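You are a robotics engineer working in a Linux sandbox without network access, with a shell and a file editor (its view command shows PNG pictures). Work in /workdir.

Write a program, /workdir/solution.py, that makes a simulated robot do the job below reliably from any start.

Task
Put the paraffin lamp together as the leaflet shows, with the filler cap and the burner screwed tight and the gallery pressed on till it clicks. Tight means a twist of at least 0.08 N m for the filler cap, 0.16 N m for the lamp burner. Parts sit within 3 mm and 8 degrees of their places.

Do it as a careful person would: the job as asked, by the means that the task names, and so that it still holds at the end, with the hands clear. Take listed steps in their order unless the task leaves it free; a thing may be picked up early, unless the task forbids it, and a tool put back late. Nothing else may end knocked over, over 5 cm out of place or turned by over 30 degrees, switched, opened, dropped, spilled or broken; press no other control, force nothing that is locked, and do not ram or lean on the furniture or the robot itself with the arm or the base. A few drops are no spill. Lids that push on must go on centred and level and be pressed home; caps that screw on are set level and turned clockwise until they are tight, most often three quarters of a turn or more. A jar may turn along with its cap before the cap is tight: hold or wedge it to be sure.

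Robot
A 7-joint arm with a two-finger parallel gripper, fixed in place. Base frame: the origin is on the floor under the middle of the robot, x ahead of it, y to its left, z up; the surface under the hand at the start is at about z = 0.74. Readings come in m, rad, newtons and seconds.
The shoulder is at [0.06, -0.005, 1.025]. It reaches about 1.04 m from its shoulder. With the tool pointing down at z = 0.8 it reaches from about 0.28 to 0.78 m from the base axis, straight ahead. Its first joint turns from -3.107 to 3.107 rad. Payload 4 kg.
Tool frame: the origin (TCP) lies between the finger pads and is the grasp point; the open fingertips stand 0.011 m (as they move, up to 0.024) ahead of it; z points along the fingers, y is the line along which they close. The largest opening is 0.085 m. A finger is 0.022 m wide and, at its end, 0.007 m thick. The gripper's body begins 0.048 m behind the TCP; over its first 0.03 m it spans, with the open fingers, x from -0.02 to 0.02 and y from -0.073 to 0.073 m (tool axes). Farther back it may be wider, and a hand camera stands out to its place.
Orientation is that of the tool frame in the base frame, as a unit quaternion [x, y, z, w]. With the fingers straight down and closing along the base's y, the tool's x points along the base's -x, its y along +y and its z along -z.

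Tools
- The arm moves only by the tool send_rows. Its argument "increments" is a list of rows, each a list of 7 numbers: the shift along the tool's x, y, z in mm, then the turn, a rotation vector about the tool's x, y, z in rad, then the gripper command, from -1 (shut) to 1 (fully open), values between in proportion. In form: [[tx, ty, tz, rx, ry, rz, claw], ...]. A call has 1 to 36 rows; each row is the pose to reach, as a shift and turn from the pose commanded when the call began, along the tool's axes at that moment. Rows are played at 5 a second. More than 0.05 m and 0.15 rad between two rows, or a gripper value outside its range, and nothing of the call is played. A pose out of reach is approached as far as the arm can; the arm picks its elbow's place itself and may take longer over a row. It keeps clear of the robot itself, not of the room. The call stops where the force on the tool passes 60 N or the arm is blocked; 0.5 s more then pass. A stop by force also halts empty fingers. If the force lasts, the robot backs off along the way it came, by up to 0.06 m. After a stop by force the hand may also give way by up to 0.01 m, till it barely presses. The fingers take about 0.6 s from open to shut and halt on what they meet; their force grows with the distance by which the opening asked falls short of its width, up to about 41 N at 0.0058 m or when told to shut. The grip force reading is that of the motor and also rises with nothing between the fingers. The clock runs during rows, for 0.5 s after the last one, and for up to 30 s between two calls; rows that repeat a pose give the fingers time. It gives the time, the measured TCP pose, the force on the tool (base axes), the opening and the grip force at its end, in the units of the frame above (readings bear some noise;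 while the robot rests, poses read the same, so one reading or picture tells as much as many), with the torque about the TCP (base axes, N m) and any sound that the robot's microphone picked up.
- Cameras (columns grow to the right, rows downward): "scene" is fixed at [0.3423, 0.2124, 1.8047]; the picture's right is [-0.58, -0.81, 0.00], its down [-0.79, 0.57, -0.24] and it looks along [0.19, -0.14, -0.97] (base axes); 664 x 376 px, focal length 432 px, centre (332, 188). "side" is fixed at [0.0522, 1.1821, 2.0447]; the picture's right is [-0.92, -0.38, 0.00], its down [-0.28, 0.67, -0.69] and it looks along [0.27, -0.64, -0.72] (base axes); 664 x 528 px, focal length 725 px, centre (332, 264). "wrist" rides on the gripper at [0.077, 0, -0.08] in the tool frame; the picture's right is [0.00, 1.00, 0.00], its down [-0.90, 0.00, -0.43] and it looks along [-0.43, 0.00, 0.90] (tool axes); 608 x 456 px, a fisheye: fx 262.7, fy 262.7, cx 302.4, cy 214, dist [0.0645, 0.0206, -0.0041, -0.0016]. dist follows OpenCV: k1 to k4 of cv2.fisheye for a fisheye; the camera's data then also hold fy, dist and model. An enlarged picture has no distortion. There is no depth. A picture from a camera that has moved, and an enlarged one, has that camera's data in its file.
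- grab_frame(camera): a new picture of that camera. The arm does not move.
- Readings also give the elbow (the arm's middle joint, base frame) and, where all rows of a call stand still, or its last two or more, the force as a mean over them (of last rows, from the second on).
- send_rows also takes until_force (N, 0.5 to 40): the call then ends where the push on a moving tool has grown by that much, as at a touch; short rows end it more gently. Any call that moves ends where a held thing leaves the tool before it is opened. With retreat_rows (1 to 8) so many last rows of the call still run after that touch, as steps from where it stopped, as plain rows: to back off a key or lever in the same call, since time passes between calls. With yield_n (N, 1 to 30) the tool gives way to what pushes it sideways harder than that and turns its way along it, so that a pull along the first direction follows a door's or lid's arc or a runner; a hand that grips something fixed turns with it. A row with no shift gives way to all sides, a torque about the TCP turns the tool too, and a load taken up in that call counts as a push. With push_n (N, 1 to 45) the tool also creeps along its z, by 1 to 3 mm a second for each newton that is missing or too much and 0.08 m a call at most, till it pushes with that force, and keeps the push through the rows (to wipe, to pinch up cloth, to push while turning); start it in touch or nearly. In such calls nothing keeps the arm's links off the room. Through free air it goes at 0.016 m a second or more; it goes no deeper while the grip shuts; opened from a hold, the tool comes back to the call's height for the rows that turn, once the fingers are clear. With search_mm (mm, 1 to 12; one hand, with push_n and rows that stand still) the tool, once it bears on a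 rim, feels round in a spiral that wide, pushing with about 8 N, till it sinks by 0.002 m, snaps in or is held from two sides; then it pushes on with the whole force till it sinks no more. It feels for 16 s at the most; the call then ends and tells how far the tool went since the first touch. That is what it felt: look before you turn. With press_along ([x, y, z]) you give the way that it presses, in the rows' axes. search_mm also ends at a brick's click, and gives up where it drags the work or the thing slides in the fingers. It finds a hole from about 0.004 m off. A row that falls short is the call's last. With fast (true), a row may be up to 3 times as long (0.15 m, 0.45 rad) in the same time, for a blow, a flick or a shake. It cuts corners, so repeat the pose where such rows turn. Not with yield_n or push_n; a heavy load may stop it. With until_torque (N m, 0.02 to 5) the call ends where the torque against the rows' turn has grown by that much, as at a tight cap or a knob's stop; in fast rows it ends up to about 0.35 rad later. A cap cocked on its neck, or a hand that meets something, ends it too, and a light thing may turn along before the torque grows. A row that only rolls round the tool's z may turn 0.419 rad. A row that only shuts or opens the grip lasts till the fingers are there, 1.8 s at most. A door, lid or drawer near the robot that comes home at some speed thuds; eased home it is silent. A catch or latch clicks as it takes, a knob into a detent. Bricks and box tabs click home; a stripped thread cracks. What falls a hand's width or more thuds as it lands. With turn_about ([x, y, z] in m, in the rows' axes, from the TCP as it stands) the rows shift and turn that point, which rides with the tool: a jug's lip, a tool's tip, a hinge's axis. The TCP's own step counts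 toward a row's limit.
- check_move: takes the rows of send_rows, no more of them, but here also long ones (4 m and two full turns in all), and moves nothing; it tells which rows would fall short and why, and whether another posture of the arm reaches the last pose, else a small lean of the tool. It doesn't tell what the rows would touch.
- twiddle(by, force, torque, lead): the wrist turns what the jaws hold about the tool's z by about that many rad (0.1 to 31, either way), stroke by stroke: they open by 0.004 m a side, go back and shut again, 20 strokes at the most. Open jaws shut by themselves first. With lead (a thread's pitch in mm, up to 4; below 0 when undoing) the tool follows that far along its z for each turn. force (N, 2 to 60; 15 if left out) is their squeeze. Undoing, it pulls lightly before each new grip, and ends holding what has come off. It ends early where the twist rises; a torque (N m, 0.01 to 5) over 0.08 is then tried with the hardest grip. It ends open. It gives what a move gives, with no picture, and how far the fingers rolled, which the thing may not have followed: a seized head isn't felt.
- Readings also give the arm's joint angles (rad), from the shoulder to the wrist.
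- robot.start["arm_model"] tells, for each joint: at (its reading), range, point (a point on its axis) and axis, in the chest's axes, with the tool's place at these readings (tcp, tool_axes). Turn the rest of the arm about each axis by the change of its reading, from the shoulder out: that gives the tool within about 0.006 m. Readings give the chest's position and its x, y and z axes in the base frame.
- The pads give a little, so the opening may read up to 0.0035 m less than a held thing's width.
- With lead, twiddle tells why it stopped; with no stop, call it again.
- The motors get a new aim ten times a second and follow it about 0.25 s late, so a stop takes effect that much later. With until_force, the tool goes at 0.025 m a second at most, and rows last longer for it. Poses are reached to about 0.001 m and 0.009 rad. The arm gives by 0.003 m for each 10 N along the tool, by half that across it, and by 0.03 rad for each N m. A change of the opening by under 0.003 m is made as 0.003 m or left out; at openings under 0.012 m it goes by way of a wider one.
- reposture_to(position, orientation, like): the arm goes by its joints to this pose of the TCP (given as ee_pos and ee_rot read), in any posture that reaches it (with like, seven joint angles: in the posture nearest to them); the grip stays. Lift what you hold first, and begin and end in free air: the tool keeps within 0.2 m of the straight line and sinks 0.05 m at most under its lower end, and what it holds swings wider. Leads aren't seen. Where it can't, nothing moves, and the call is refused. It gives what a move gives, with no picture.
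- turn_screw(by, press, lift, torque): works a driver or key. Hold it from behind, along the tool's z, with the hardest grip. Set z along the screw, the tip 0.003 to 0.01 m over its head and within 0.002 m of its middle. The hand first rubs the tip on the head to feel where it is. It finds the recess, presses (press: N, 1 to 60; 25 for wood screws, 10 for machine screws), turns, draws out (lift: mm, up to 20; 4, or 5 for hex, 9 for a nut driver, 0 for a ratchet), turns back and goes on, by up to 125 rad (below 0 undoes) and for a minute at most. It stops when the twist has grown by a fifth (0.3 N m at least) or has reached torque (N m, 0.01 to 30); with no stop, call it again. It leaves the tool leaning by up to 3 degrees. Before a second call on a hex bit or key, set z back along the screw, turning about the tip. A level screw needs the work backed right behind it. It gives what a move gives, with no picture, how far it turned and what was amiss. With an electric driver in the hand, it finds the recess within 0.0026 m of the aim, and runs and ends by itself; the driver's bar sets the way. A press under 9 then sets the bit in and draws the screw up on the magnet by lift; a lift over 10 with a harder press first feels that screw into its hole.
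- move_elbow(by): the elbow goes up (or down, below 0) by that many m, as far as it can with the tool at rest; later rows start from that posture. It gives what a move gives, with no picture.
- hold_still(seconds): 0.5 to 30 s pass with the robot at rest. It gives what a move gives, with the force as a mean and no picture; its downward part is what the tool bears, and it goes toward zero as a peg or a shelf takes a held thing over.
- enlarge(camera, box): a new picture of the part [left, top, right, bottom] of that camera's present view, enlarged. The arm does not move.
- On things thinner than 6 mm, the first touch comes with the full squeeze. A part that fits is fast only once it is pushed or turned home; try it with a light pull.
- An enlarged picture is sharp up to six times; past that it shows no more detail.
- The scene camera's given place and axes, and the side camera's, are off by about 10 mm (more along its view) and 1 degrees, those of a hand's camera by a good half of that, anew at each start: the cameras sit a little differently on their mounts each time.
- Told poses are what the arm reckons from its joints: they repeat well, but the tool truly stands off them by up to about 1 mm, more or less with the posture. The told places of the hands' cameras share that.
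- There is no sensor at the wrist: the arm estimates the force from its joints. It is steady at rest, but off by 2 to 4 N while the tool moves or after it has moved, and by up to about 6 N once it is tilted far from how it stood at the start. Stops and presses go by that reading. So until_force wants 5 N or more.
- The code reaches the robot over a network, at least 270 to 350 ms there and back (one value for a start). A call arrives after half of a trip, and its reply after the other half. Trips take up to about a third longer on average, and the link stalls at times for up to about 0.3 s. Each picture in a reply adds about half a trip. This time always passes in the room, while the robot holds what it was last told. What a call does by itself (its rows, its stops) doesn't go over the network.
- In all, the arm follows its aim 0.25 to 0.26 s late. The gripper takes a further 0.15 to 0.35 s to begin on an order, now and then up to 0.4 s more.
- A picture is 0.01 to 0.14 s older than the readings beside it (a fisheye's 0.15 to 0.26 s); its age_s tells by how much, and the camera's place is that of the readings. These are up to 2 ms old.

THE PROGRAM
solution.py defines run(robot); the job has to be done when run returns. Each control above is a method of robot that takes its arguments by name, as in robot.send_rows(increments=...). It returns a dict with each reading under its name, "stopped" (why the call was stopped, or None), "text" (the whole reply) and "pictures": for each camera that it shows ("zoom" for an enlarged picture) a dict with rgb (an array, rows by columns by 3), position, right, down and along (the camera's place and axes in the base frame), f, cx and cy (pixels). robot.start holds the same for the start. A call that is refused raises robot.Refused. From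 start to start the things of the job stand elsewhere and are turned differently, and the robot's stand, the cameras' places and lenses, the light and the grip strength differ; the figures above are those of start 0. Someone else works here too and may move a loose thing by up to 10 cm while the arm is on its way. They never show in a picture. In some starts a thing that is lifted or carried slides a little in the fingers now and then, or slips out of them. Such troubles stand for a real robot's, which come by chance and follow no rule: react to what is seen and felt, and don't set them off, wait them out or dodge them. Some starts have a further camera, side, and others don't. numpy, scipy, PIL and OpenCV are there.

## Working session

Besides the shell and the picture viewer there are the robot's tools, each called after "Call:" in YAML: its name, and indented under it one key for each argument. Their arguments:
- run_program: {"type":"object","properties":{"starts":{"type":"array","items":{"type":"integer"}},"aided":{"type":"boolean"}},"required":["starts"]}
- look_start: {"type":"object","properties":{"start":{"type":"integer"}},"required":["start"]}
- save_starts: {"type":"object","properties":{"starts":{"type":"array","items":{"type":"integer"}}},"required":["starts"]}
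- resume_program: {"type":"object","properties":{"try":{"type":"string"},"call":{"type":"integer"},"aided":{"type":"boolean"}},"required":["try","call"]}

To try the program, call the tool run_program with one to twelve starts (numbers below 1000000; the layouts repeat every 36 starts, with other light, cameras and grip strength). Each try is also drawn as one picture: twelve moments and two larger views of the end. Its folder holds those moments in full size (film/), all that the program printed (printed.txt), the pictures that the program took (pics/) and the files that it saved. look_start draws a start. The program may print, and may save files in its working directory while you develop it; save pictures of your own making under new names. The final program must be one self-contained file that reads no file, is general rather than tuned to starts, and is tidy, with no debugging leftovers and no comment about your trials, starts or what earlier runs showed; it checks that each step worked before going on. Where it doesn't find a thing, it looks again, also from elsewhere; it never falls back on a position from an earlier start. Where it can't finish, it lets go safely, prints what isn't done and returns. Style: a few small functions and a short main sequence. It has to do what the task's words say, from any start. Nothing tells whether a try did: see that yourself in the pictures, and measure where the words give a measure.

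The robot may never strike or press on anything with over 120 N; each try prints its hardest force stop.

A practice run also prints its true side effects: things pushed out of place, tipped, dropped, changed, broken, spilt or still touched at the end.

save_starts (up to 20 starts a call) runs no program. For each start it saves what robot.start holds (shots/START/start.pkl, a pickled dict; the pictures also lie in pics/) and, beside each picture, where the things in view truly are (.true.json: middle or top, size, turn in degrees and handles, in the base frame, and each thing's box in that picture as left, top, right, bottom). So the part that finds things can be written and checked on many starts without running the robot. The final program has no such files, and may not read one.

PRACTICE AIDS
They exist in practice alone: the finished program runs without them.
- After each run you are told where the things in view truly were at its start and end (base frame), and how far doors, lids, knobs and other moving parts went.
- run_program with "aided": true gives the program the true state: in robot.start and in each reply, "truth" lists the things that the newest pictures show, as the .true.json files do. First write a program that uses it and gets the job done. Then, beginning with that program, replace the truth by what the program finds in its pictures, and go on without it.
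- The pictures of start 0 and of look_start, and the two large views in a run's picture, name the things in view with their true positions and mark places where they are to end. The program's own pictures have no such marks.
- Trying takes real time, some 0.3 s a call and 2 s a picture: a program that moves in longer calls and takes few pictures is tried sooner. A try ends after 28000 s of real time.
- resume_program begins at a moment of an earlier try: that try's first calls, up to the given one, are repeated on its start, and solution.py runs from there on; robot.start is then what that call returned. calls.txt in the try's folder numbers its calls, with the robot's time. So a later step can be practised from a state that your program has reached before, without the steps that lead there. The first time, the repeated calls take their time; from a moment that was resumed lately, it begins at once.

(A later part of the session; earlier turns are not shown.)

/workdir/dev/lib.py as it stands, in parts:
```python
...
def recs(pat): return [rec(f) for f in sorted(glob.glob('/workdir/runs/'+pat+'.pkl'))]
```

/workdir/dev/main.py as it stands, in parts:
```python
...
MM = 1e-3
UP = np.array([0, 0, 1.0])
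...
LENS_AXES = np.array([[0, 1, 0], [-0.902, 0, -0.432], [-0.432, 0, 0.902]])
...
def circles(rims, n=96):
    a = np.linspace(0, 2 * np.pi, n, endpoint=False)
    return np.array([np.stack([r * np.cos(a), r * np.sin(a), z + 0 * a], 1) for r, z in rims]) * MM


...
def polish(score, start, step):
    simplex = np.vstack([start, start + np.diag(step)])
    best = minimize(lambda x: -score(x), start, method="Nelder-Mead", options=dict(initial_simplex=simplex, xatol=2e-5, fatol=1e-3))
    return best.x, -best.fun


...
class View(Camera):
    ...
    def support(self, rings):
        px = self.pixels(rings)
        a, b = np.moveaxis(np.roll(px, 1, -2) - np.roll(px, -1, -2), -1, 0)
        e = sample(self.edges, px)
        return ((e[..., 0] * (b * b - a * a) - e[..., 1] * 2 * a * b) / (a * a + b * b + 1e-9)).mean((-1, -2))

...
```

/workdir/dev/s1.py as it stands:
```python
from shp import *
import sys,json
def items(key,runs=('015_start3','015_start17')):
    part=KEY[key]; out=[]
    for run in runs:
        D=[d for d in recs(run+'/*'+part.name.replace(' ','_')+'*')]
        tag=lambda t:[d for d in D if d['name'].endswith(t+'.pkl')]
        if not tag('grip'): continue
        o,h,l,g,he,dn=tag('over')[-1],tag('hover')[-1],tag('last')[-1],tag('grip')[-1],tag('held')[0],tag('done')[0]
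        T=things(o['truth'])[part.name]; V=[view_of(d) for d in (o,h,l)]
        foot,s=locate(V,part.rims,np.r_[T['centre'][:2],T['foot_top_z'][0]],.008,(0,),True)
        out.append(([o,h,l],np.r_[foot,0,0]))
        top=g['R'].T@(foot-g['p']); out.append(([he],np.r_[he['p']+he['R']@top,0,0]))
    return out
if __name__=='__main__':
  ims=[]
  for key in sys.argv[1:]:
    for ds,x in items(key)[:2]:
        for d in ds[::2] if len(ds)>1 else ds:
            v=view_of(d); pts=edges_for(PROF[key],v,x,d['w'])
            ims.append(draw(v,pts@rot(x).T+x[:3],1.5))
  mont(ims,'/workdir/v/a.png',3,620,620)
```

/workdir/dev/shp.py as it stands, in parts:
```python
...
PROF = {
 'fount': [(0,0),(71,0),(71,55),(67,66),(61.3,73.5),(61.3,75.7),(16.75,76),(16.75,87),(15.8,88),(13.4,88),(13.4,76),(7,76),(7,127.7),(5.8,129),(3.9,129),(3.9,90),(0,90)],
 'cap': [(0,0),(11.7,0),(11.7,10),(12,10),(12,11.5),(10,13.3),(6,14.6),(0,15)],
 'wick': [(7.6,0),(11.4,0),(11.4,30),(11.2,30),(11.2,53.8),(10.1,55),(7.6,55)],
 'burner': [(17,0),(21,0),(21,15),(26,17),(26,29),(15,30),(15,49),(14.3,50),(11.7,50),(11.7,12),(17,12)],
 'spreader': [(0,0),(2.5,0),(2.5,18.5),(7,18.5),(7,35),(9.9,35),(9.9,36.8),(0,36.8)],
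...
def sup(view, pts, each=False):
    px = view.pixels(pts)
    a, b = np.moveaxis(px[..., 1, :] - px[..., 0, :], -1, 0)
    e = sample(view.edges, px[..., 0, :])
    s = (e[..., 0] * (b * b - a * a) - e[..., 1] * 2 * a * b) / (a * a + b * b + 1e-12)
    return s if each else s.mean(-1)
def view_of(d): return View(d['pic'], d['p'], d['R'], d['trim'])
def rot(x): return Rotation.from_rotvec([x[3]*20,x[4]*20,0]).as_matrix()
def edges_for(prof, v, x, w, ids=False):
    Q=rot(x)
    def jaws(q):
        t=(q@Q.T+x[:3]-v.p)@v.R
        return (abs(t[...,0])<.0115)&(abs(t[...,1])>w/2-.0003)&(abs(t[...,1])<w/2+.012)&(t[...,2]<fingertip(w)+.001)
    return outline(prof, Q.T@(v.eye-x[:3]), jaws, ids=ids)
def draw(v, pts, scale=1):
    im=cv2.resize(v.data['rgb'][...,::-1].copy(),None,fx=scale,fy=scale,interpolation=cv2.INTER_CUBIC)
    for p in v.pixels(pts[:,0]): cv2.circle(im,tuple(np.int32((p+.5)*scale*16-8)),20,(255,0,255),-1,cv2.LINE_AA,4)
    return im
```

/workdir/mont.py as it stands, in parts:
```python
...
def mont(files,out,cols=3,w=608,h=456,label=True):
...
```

View /workdir/v/b.png

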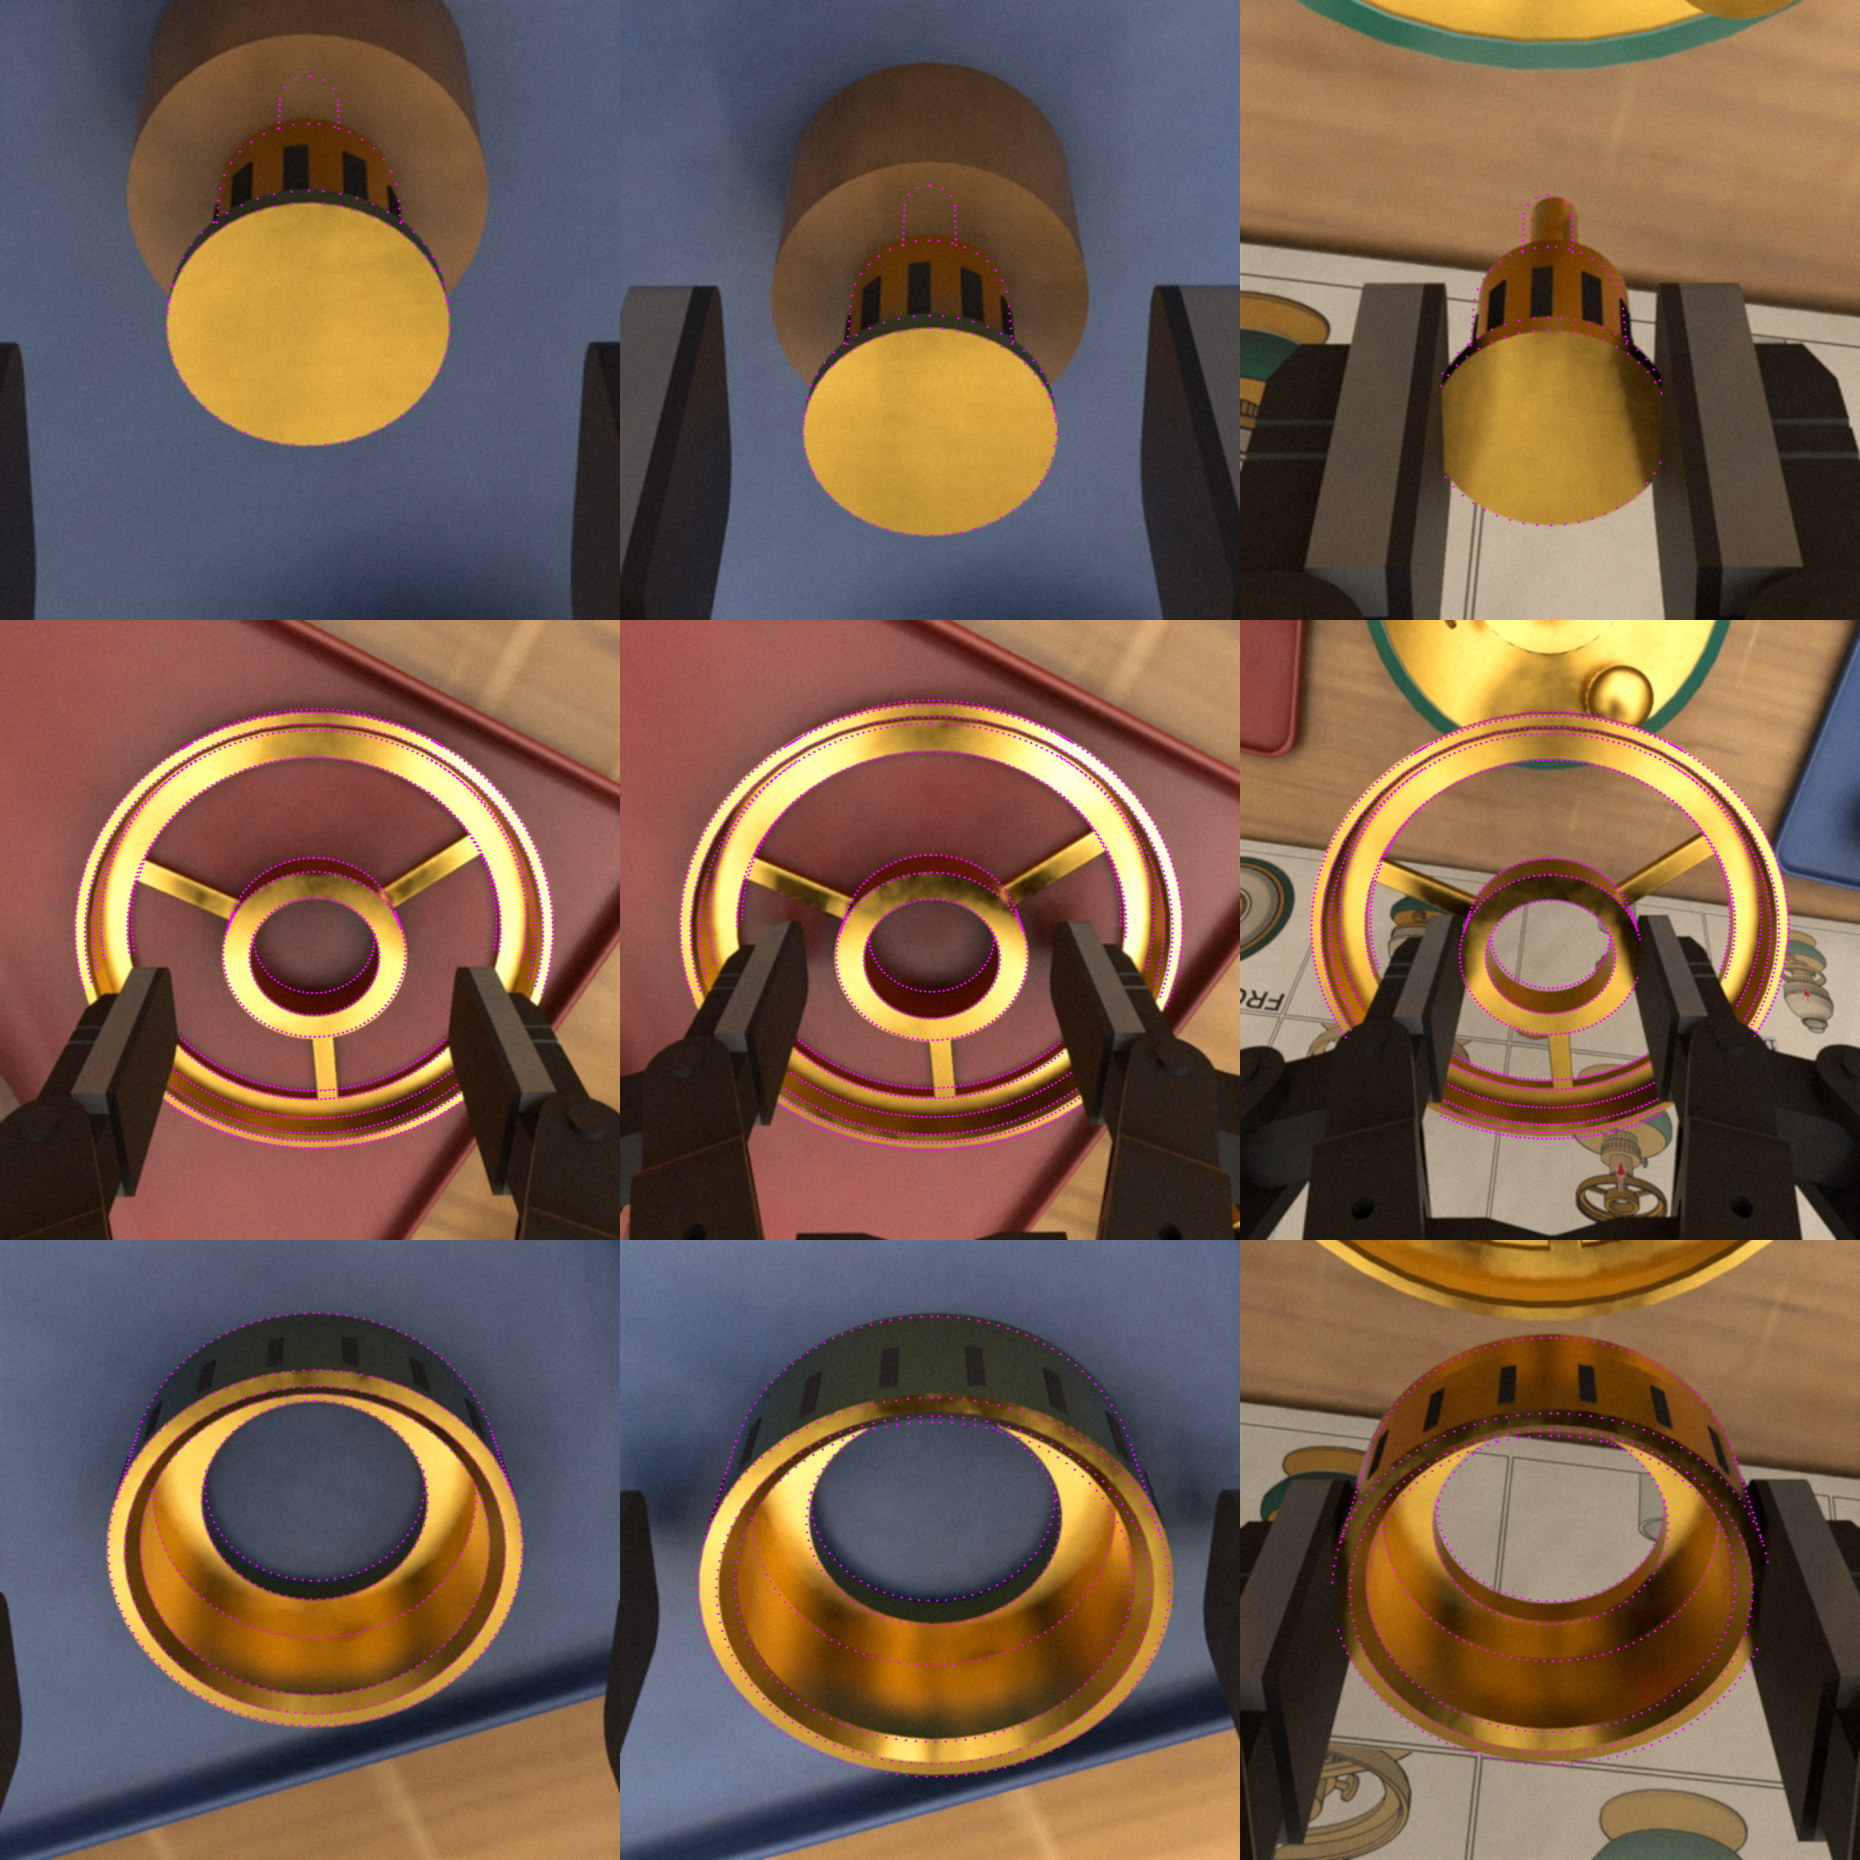

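View /workdir/v/a.png

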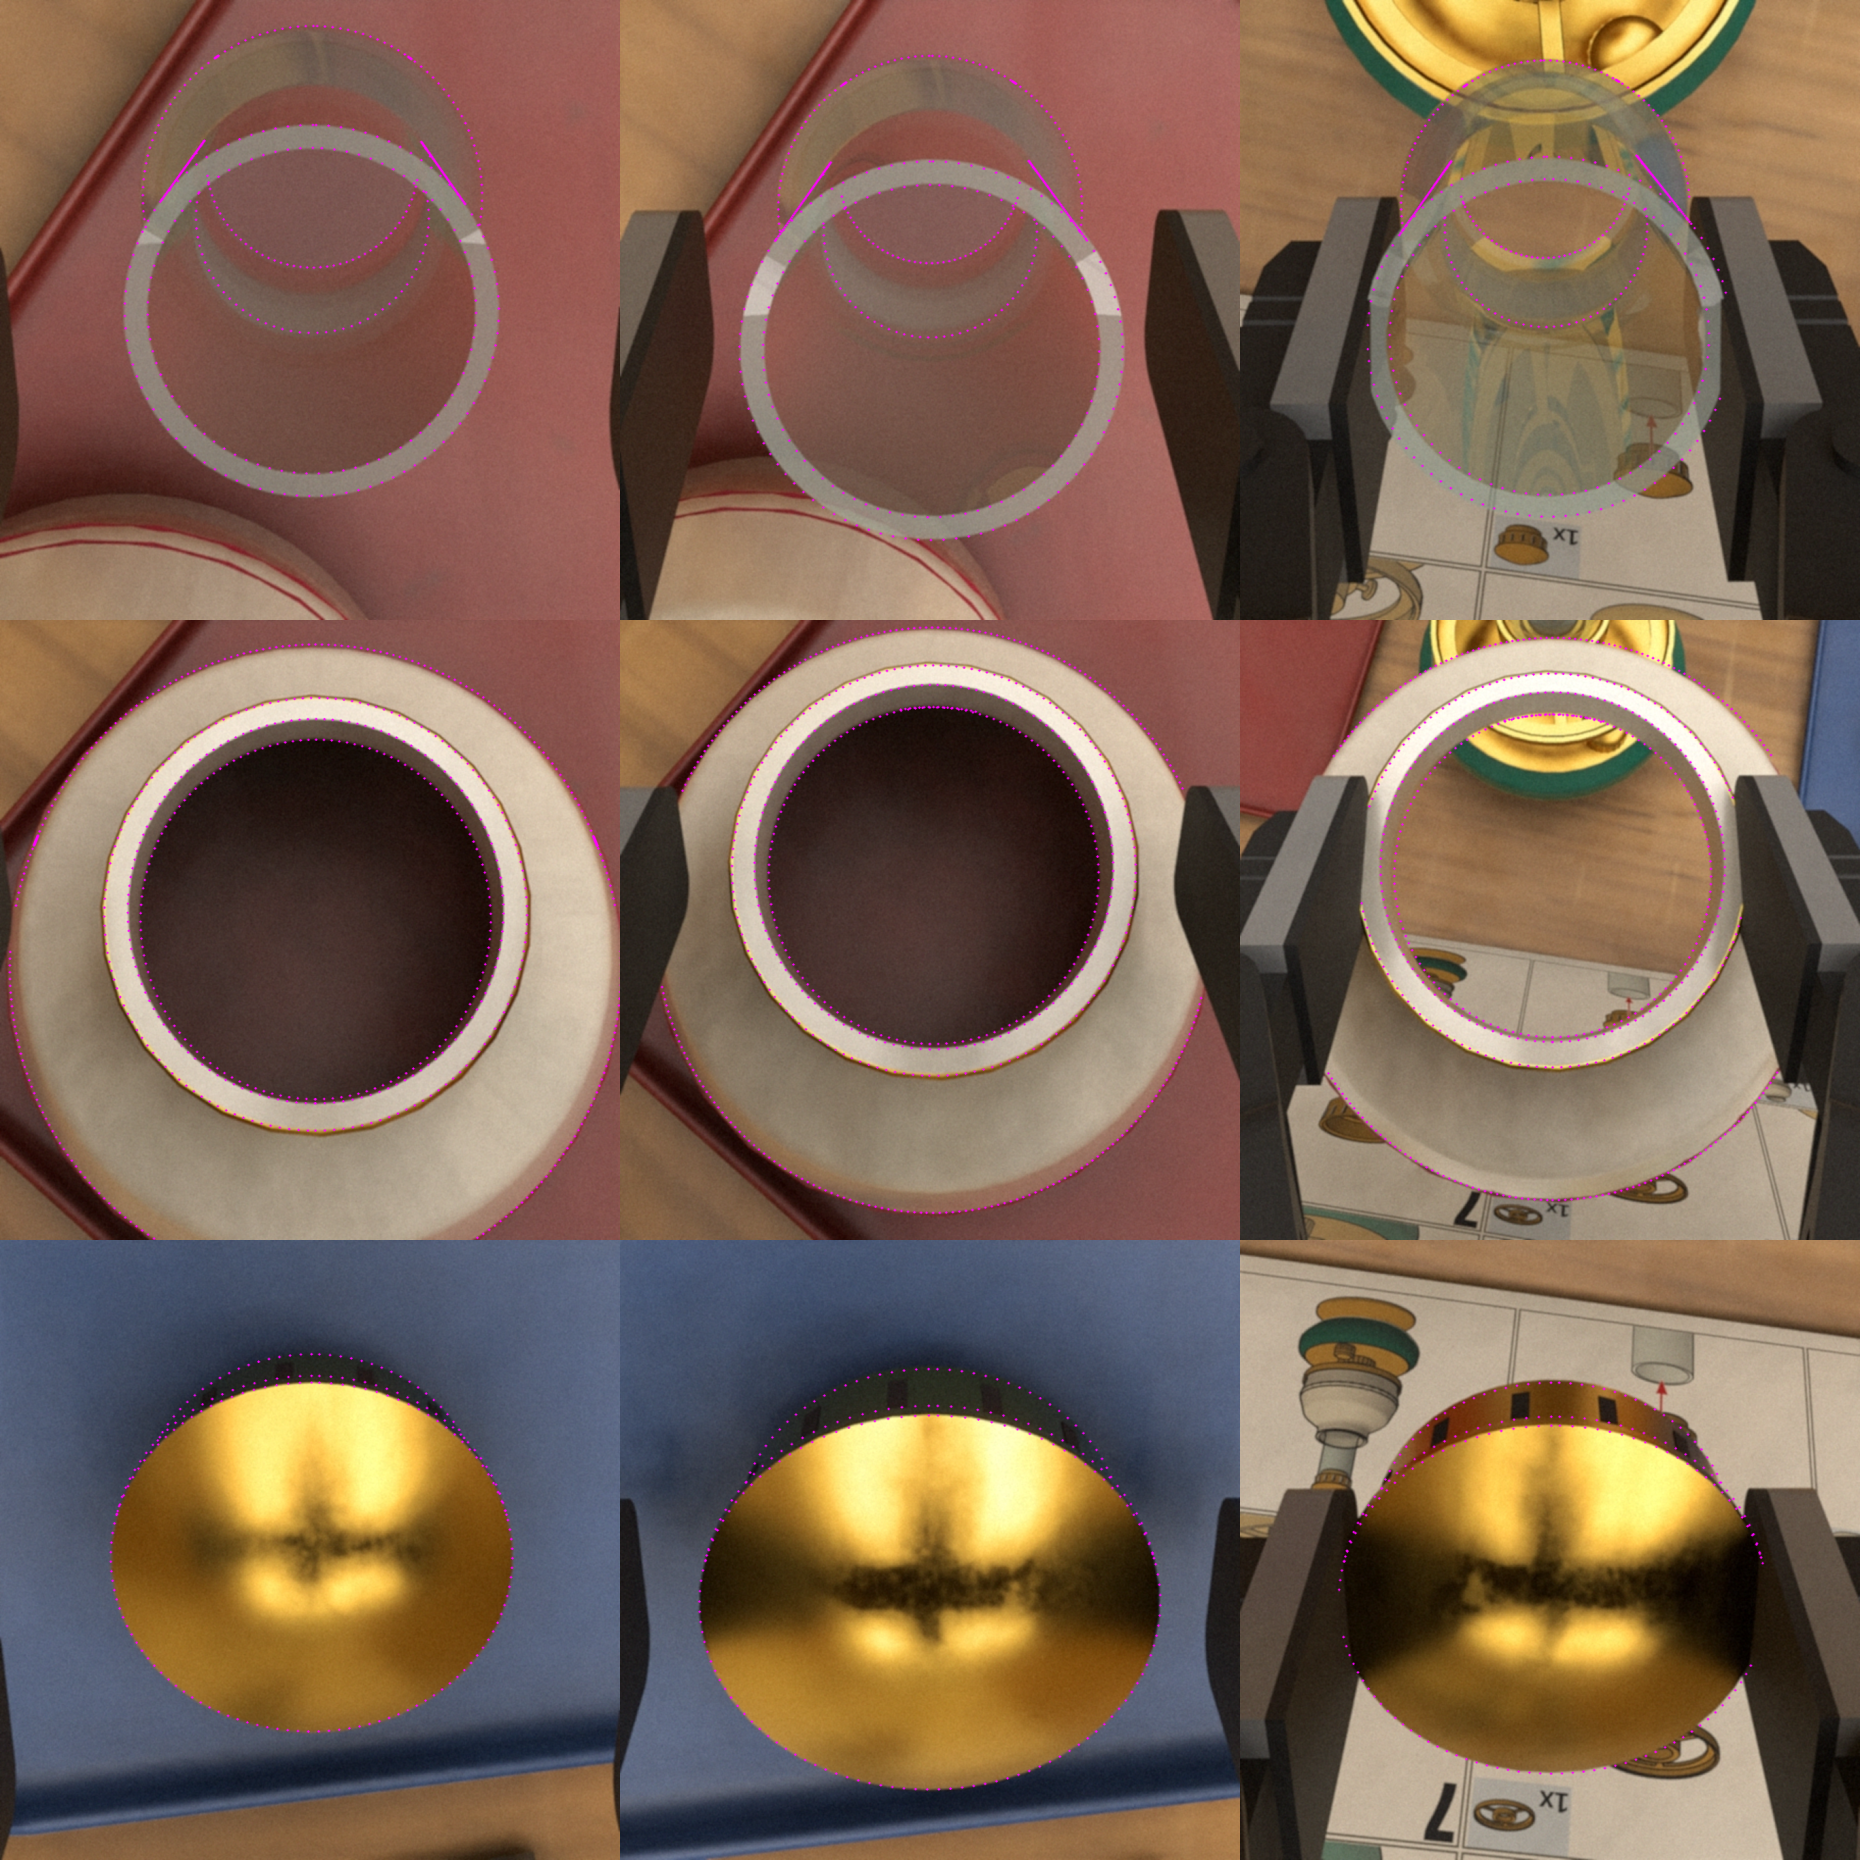

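```bash
cd /workdir/dev; cat > s2.py <<'E'
from s1 import *
PROF['burner']=[(17,0),(21,0),(21,15),(26,17),(26,29),(15,30),(15,49),(14.1,50),(12.1,50),(12.1,12),(17,12)]
PROF['cap']=[(0,0),(11.7,0),(11.7,11.5),(9.5,13.3),(5.5,14.5),(0,15)]
def fitpose(prof,ds,V,x,n):
    for _ in range(2):
        E=[edges_for(prof,v,x,d['w']) for v,d in zip(V,ds)]
        y,s=polish(lambda y:np.mean([sup(v,e@rot(np.r_[y,x[n:]]).T+y[:3]) for v,e in zip(V,E)]),x[:n],[.3*MM]*n)
        x=np.r_[y,x[n:]]
    return x,s
def refine(key,G,its=4,anchor=True):
    P=np.array(PROF[key],float)
    G=[[ds,[view_of(d) for d in ds],x] for ds,x in G]
    for it in range(its):
        S=[]
        for g in G:
            g[2],s=fitpose(P,*g,3 if len(g[0])>1 else 5); S.append(s)
        print(key,np.array(S))
        E=[]
        for ds,V,x in G:
            for d,v in zip(ds,V):
                pts,I=edges_for(P,v,x,d['w'],True); W=np.zeros((len(I),len(P)))
                rz=np.c_[np.hypot(pts[:,0,0],pts[:,0,1]),pts[:,0,2]]/MM
                for k,i in enumerate(I):
                    if i<100: W[k,i]=1
                    else:
                        i-=100; j=(i+1)%len(P); u=(rz[k]-P[i])@(P[j]-P[i])/((P[j]-P[i])**2).sum(); W[k,i]=1-u; W[k,j]=u
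                E.append((v,x,pts,W))
        info=[]
        for i in range(len(P)):
            g=np.arange(-.8,.81,.1) if it<2 else np.arange(-.3,.31,.05); dr,dz=[a.ravel() for a in np.meshgrid(g,g)]; tot=0; n=0
            for v,x,pts,W in E:
                m=W[:,i]>0
                if not m.any(): continue
                p=pts[m]; rad=p*[1,1,0]; rad/=np.linalg.norm(rad,axis=-1)[...,None]
                q=p+(dr[:,None,None,None]*rad+dz[:,None,None,None]*UP)*W[m,i][:,None,None]*MM
                tot=tot+sup(v,q@rot(x).T+x[:3],True).sum(1); n+=m.sum()
            if n<20: info.append(0); continue
            tot=tot/n; c=tot-.15*tot.max()*(dr**2+dz**2); k=c.argmax(); P[i]+=dr[k],dz[k]; info.append(tot[k])
    print(key,[(round(float(r),1),round(float(z),1)) for r,z in P],'\n   ',np.array(info).round(1))
    for ds,V,x in G: print('    ',x[:3]*1e3,np.degrees(x[3:]*20))
    return P
if __name__=='__main__':
  for key in sys.argv[1:]: refine(key,items(key))
E
(python3 s2.py cap wick burner spreader > /tmp/o1 &  python3 s2.py ring gallery chimney shade smoke > /tmp/o2; wait); cat /tmp/o1 /tmp/o2
```

```text
cap [2.15 3.25 2.44 2.69]
cap [2.26 3.27 2.62 3.12]
cap [2.24 3.31 2.77 3.29]
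cap [2.24 3.29 2.79 3.25]
cap [(0.0, 0.0), (11.9, -1.0), (11.7, 11.5), (9.5, 13.3), (5.5, 14.5), (0.0, 15.0)] 
    [0.  1.9 3.  0.  0.  0. ]
     [ 766.54 -297.05  740.74] [0. 0.]
     [545.52  85.01 881.96] [0.5  0.26]
     [534.36 240.07 740.33] [0. 0.]
     [ 524.15 -197.33  881.67] [-0.16 -0.52]
wick [3.79 3.57 3.33 3.84]
wick [3.86 3.7  3.51 3.94]
wick [3.87 3.71 3.52 3.94]
wick [3.87 3.7  3.52 3.95]
wick [(7.6, 0.0), (11.4, 0.1), (11.3, 30.0), (11.3, 30.0), (11.2, 53.8), (10.0, 55.1), (7.6, 55.0)] 
    [0.  2.7 3.6 3.9 3.8 2.5 6. ]
     [730.29 -80.14 744.83] [0. 0.]
     [579.3  117.66 881.83] [-0.32  0.26]
     [570.69  29.48 744.14] [0. 0.]
     [ 560.92 -146.81  880.91] [-0.31  0.4 ]
burner [4.28 3.15 4.18 3.8 ]
burner [4.85 3.34 4.83 4.22]
burner [5.04 3.37 5.05 4.39]
burner [5.09 3.37 5.08 4.43]
burner [(16.7, -0.3), (21.4, -0.2), (21.0, 15.0), (26.2, 16.4), (26.0, 28.3), (14.9, 28.2), (14.9, 48.9), (14.0, 50.2), (12.1, 50.2), (10.7, 10.2), (17.0, 12.0)] 
    [0.  2.  0.  2.9 5.3 3.6 5.  5.9 7.5 2.1 0. ]
     [ 649.83 -190.09  743.98] [0. 0.]
     [555.81 112.02 882.25] [ 0.2  -0.17]
     [650.57 139.6  743.53] [0. 0.]
     [ 536.16 -140.21  882.8 ] [-0.51  0.05]
spreader [3.5  2.76 3.46 2.74]
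spreader [4.04 3.39 4.22 3.63]
spreader [4.05 3.94 4.25 4.23]
spreader [4.07 4.   4.21 4.34]
spreader [(0.0, 0.0), (1.9, -0.2), (1.4, 19.6), (7.0, 17.6), (7.6, 34.1), (9.4, 35.9), (9.9, 36.8), (0.0, 36.8)] 
    [0.  0.5 0.2 3.  3.3 6.1 5.9 0. ]
     [649.23 -74.95 746.28] [0. 0.]
     [577.1  116.81 881.88] [-0.62 -0.89]
     [649.57  24.43 746.  ] [0. 0.]
     [ 558.24 -146.59  882.63] [ 0.1  -0.73]
ring [5.16 4.22 4.82 4.  ]
ring [5.88 5.   5.69 5.23]
ring [5.79 5.02 5.71 5.23]
ring [5.85 5.07 5.73 5.23]
ring [(15.9, 1.1), (55.8, 0.2), (56.7, 10.7), (54.4, 10.6), (53.5, 9.6), (53.0, 2.2), (46.5, 3.7), (47.2, 0.1), (21.6, 0.4), (21.9, 11.7), (15.5, 11.6)] 
    [3.1 5.2 6.5 7.1 5.  4.6 6.3 4.5 3.  5.2 7.4]
     [708.38 307.03 744.46] [0. 0.]
     [536.07 106.9  900.05] [ 0.12 -0.05]
     [ 592.44 -357.92  744.09] [0. 0.]
     [ 516.86 -134.35  898.7 ] [-0.64  0.05]
gallery [4.34 3.38 4.3  3.68]
gallery [4.35 3.69 4.33 3.94]
gallery [4.35 3.69 4.33 3.94]
gallery [4.39 3.71 4.37 3.95]
gallery [(16.0, 0.2), (25.9, -0.1), (25.9, 19.9), (23.9, 20.0), (22.1, 18.1), (22.2, 4.9), (15.4, 5.0)] 
    [2.9 3.1 4.6 5.  4.5 1.7 5.7]
     [ 569.59 -195.04  744.15] [0. 0.]
     [565.25 113.07 899.45] [0.08 0.12]
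     [730.56 144.42 744.38] [0. 0.]
     [ 546.45 -144.13  898.34] [-0.45 -0.02]
chimney [2.45 2.69]
chimney [2.56 2.8 ]
chimney [2.56 2.8 ]
chimney [2.57 2.8 ]
chimney [(19.2, 0.3), (21.0, 0.0), (21.0, 22.0), (25.5, 38.0), (25.5, 47.0), (18.1, 68.0), (18.0, 130.0), (15.8, 129.8), (16.2, 68.7), (23.0, 47.0), (23.0, 38.0), (19.0, 22.0)] 
    [1.4 0.  0.  2.4 1.9 2.2 3.  4.  1.3 0.  0.  0. ]
     [703.73 436.66 743.82] [0. 0.]
     [566.63 113.95 899.71] [ 0.01 -0.16]
shade [4.75 4.71]
shade [5.33 5.31]
shade [5.36 5.38]
shade [5.38 5.39]
shade [(49.1, -0.0), (52.0, 0.0), (56.5, 27.9), (49.5, 49.8), (28.8, 75.0), (28.8, 85.6), (25.4, 86.0), (26.1, 73.2), (47.0, 49.0), (53.5, 28.0)] 
    [5.1 0.  3.4 5.3 0.  7.  7.2 4.2 0.  0. ]
     [591.92 400.69 743.6 ] [0. 0.]
     [ 491.95   98.9  1003.97] [ 0.32 -0.17]
smoke [3.87 4.33]
smoke [4.93 5.25]
smoke [4.86 5.32]
smoke [4.7  5.36]
smoke [(0.0, 0.0), (14.0, 0.0), (14.0, 10.0), (19.8, 9.3), (20.0, 21.0), (21.5, 21.9), (21.9, 22.8), (17.0, 26.5), (9.0, 29.0), (0.0, 30.0)] 
    [0.  0.  0.  3.2 0.  7.4 5.3 0.  0.  0. ]
     [569.93 -80.21 744.25] [0. 0.]
     [ 568.14  115.61 1003.73] [ 0.23 -0.13]
```

```bash
cd /workdir/dev; cat > s3.py <<'E'
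from s2 import *
PROF['fount']=[(0,0),(71,0),(71,52),(67.5,65),(61.3,73),(61.3,75.7),(16.75,76),(16.75,87),(15.8,88),(13.4,88),(13.4,76),(7,76),(7,127.7),(5.8,129),(3.9,129),(3.9,90),(0,90)]
G=[]
for run,F in (('015_start3',[629.47,128.98,740.27]),('015_start17',[610.29,-160.96,740.07])):
    D=recs(run+'/*_cal'); tr=rec(run+'/*cap_over*')['trim']
    for d in D: d['trim']=tr
    G.append((D,np.r_[np.array(F)*MM,0,0]))
P=refine('fount',G,4)
ims=[]
for ds,x in G[:1]:
    for d in (ds[2],ds[6]):
        v=view_of(d); ims.append(draw(v,edges_for(P,v,x,d['w'])+x[:3],1.5))
mont(ims,'/workdir/v/a.png',2,620,620)
PROF['spreader']=[(0,0),(2.1,0),(2.1,17.5),(7,17.5),(7,35.2),(9.9,35.2),(9.9,36.8),(0,36.8)]
G=items('spreader')[1::2]
for d in recs('013_start17/*spreader_held')[:1]+recs('013_start15/*spreader_held')[:1]:
    d['trim']=np.r_[d['trim'][:3]@LENS_AXES,d['trim'][3:]]; G.append(([d],np.r_[d['p']+d['R']@[-.001,-.002,.015]-UP*.037,0,0]))
refine('spreader',G[:2],4)
E
python3 s3.py
```

```text
fount [4.4  4.52]
fount [4.62 4.75]
fount [4.79 4.86]
fount [4.71 4.8 ]
fount [(0.0, 0.0), (69.1, 0.4), (71.2, 52.1), (66.0, 64.5), (61.3, 73.0), (61.4, 75.7), (16.5, 76.0), (16.9, 87.3), (15.8, 88.0), (13.5, 88.0), (15.2, 77.1), (6.8, 76.0), (6.9, 127.8), (5.8, 129.0), (3.8, 129.2), (3.9, 90.0), (0.0, 90.0)] 
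    [0.  0.  2.4 4.9 6.7 5.7 5.4 6.2 0.  7.3 4.6 4.2 4.3 6.7 7.2 0.  0. ]
     [629.46 129.04 740.16] [0. 0.]
     [ 610.31 -160.97  739.86] [0. 0.]
spreader [3.63 3.45]
spreader [4.15 4.71]
spreader [4.13 4.63]
spreader [4.2  4.64]
spreader [(0.0, 0.0), (2.3, 0.6), (2.6, 17.1), (7.0, 17.6), (7.6, 34.4), (9.5, 36.2), (9.9, 36.9), (0.0, 36.8)] 
    [0.  3.9 3.4 4.6 4.9 0.  4.3 0. ]
     [577.08 116.77 881.94] [-0.76 -0.73]
     [ 558.15 -146.53  882.54] [ 0.21 -0.56]
```

View /workdir/v/a.png

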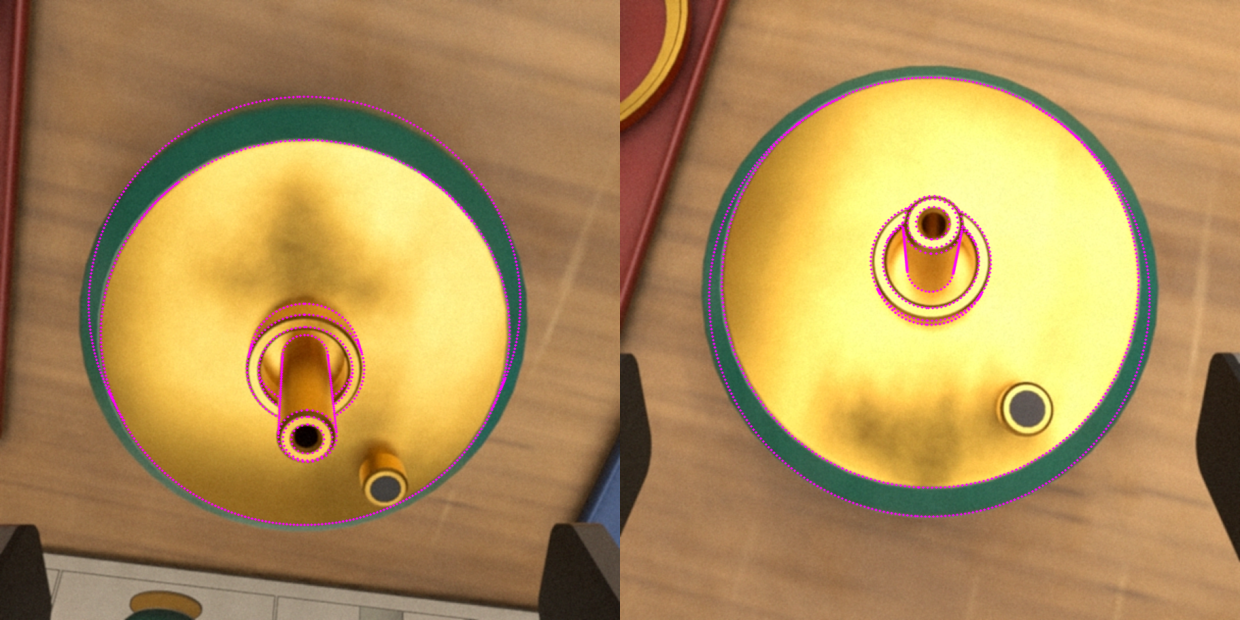

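```bash
cd /workdir/dev; cat > s3.py <<'E'
from s2 import *
G=[]
for run,F in (('015_start3',[629.47,129.03,740.15]),('015_start17',[610.3,-160.96,739.9])):
    D=recs(run+'/*_cal'); tr=rec(run+'/*cap_over*')['trim']
    for d in D: d['trim']=tr
    G.append((D,np.r_[np.array(F)*MM,0,0]))
V=[(view_of(d),x) for D,x in G for d in D]
res=[]
for r in np.arange(64,78,.5):
    for z in np.arange(20,74,1.):
        res.append((np.mean([v.support(circles([(r,z)])+x[:3]) for v,x in V]),r,z))
print(np.array(sorted(res)[::-1][:12]))
_,r,z=max(res)
PROF['fount']=[(0,0),(60,0),(r,z-25),(r,z),(61.3,73),(61.3,75.7),(16.8,76),(16.8,87.2),(15.8,88),(13.5,88),(13.5,76),(6.9,76),(6.9,127.8),(5.8,129),(3.9,129),(3.9,90),(0,90)]
P=refine('fount',G,4)
ims=[]
for ds,x in G[:1]:
    for d in (ds[0],ds[6]):
        v=view_of(d); ims.append(draw(v,edges_for(P,v,x,d['w'])+x[:3],1.))
mont(ims,'/workdir/v/a.png',2,450,450)
E
python3 s3.py
```

```text
[[ 4.27 69.5  68.  ]
 [ 4.26 69.5  67.  ]
 [ 4.21 70.   66.  ]
 [ 4.09 69.   69.  ]
 [ 4.03 70.   67.  ]
 [ 3.94 69.   68.  ]
 [ 3.9  70.   65.  ]
 [ 3.76 70.5  65.  ]
 [ 3.71 70.5  64.  ]
 [ 3.7  69.5  66.  ]
 [ 3.69 68.5  70.  ]
 [ 3.54 69.5  69.  ]]
fount [5.15 5.27]
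fount [5.1  5.18]
fount [5.12 5.2 ]
fount [5.13 5.19]
fount [(0.0, 0.0), (60.0, 0.0), (69.9, 43.0), (69.5, 67.7), (61.1, 73.0), (61.4, 75.7), (16.5, 76.0), (16.9, 87.5), (15.8, 88.0), (13.5, 88.0), (15.2, 77.1), (6.9, 76.0), (6.9, 127.8), (5.8, 129.1), (3.8, 129.2), (3.9, 90.0), (0.0, 90.0)] 
    [0.  0.  3.1 4.3 6.8 5.7 5.4 6.2 0.  7.2 4.6 4.2 4.3 6.6 7.1 0.  0. ]
     [629.44 129.05 740.02] [0. 0.]
     [ 610.27 -161.03  739.8 ] [0. 0.]
```

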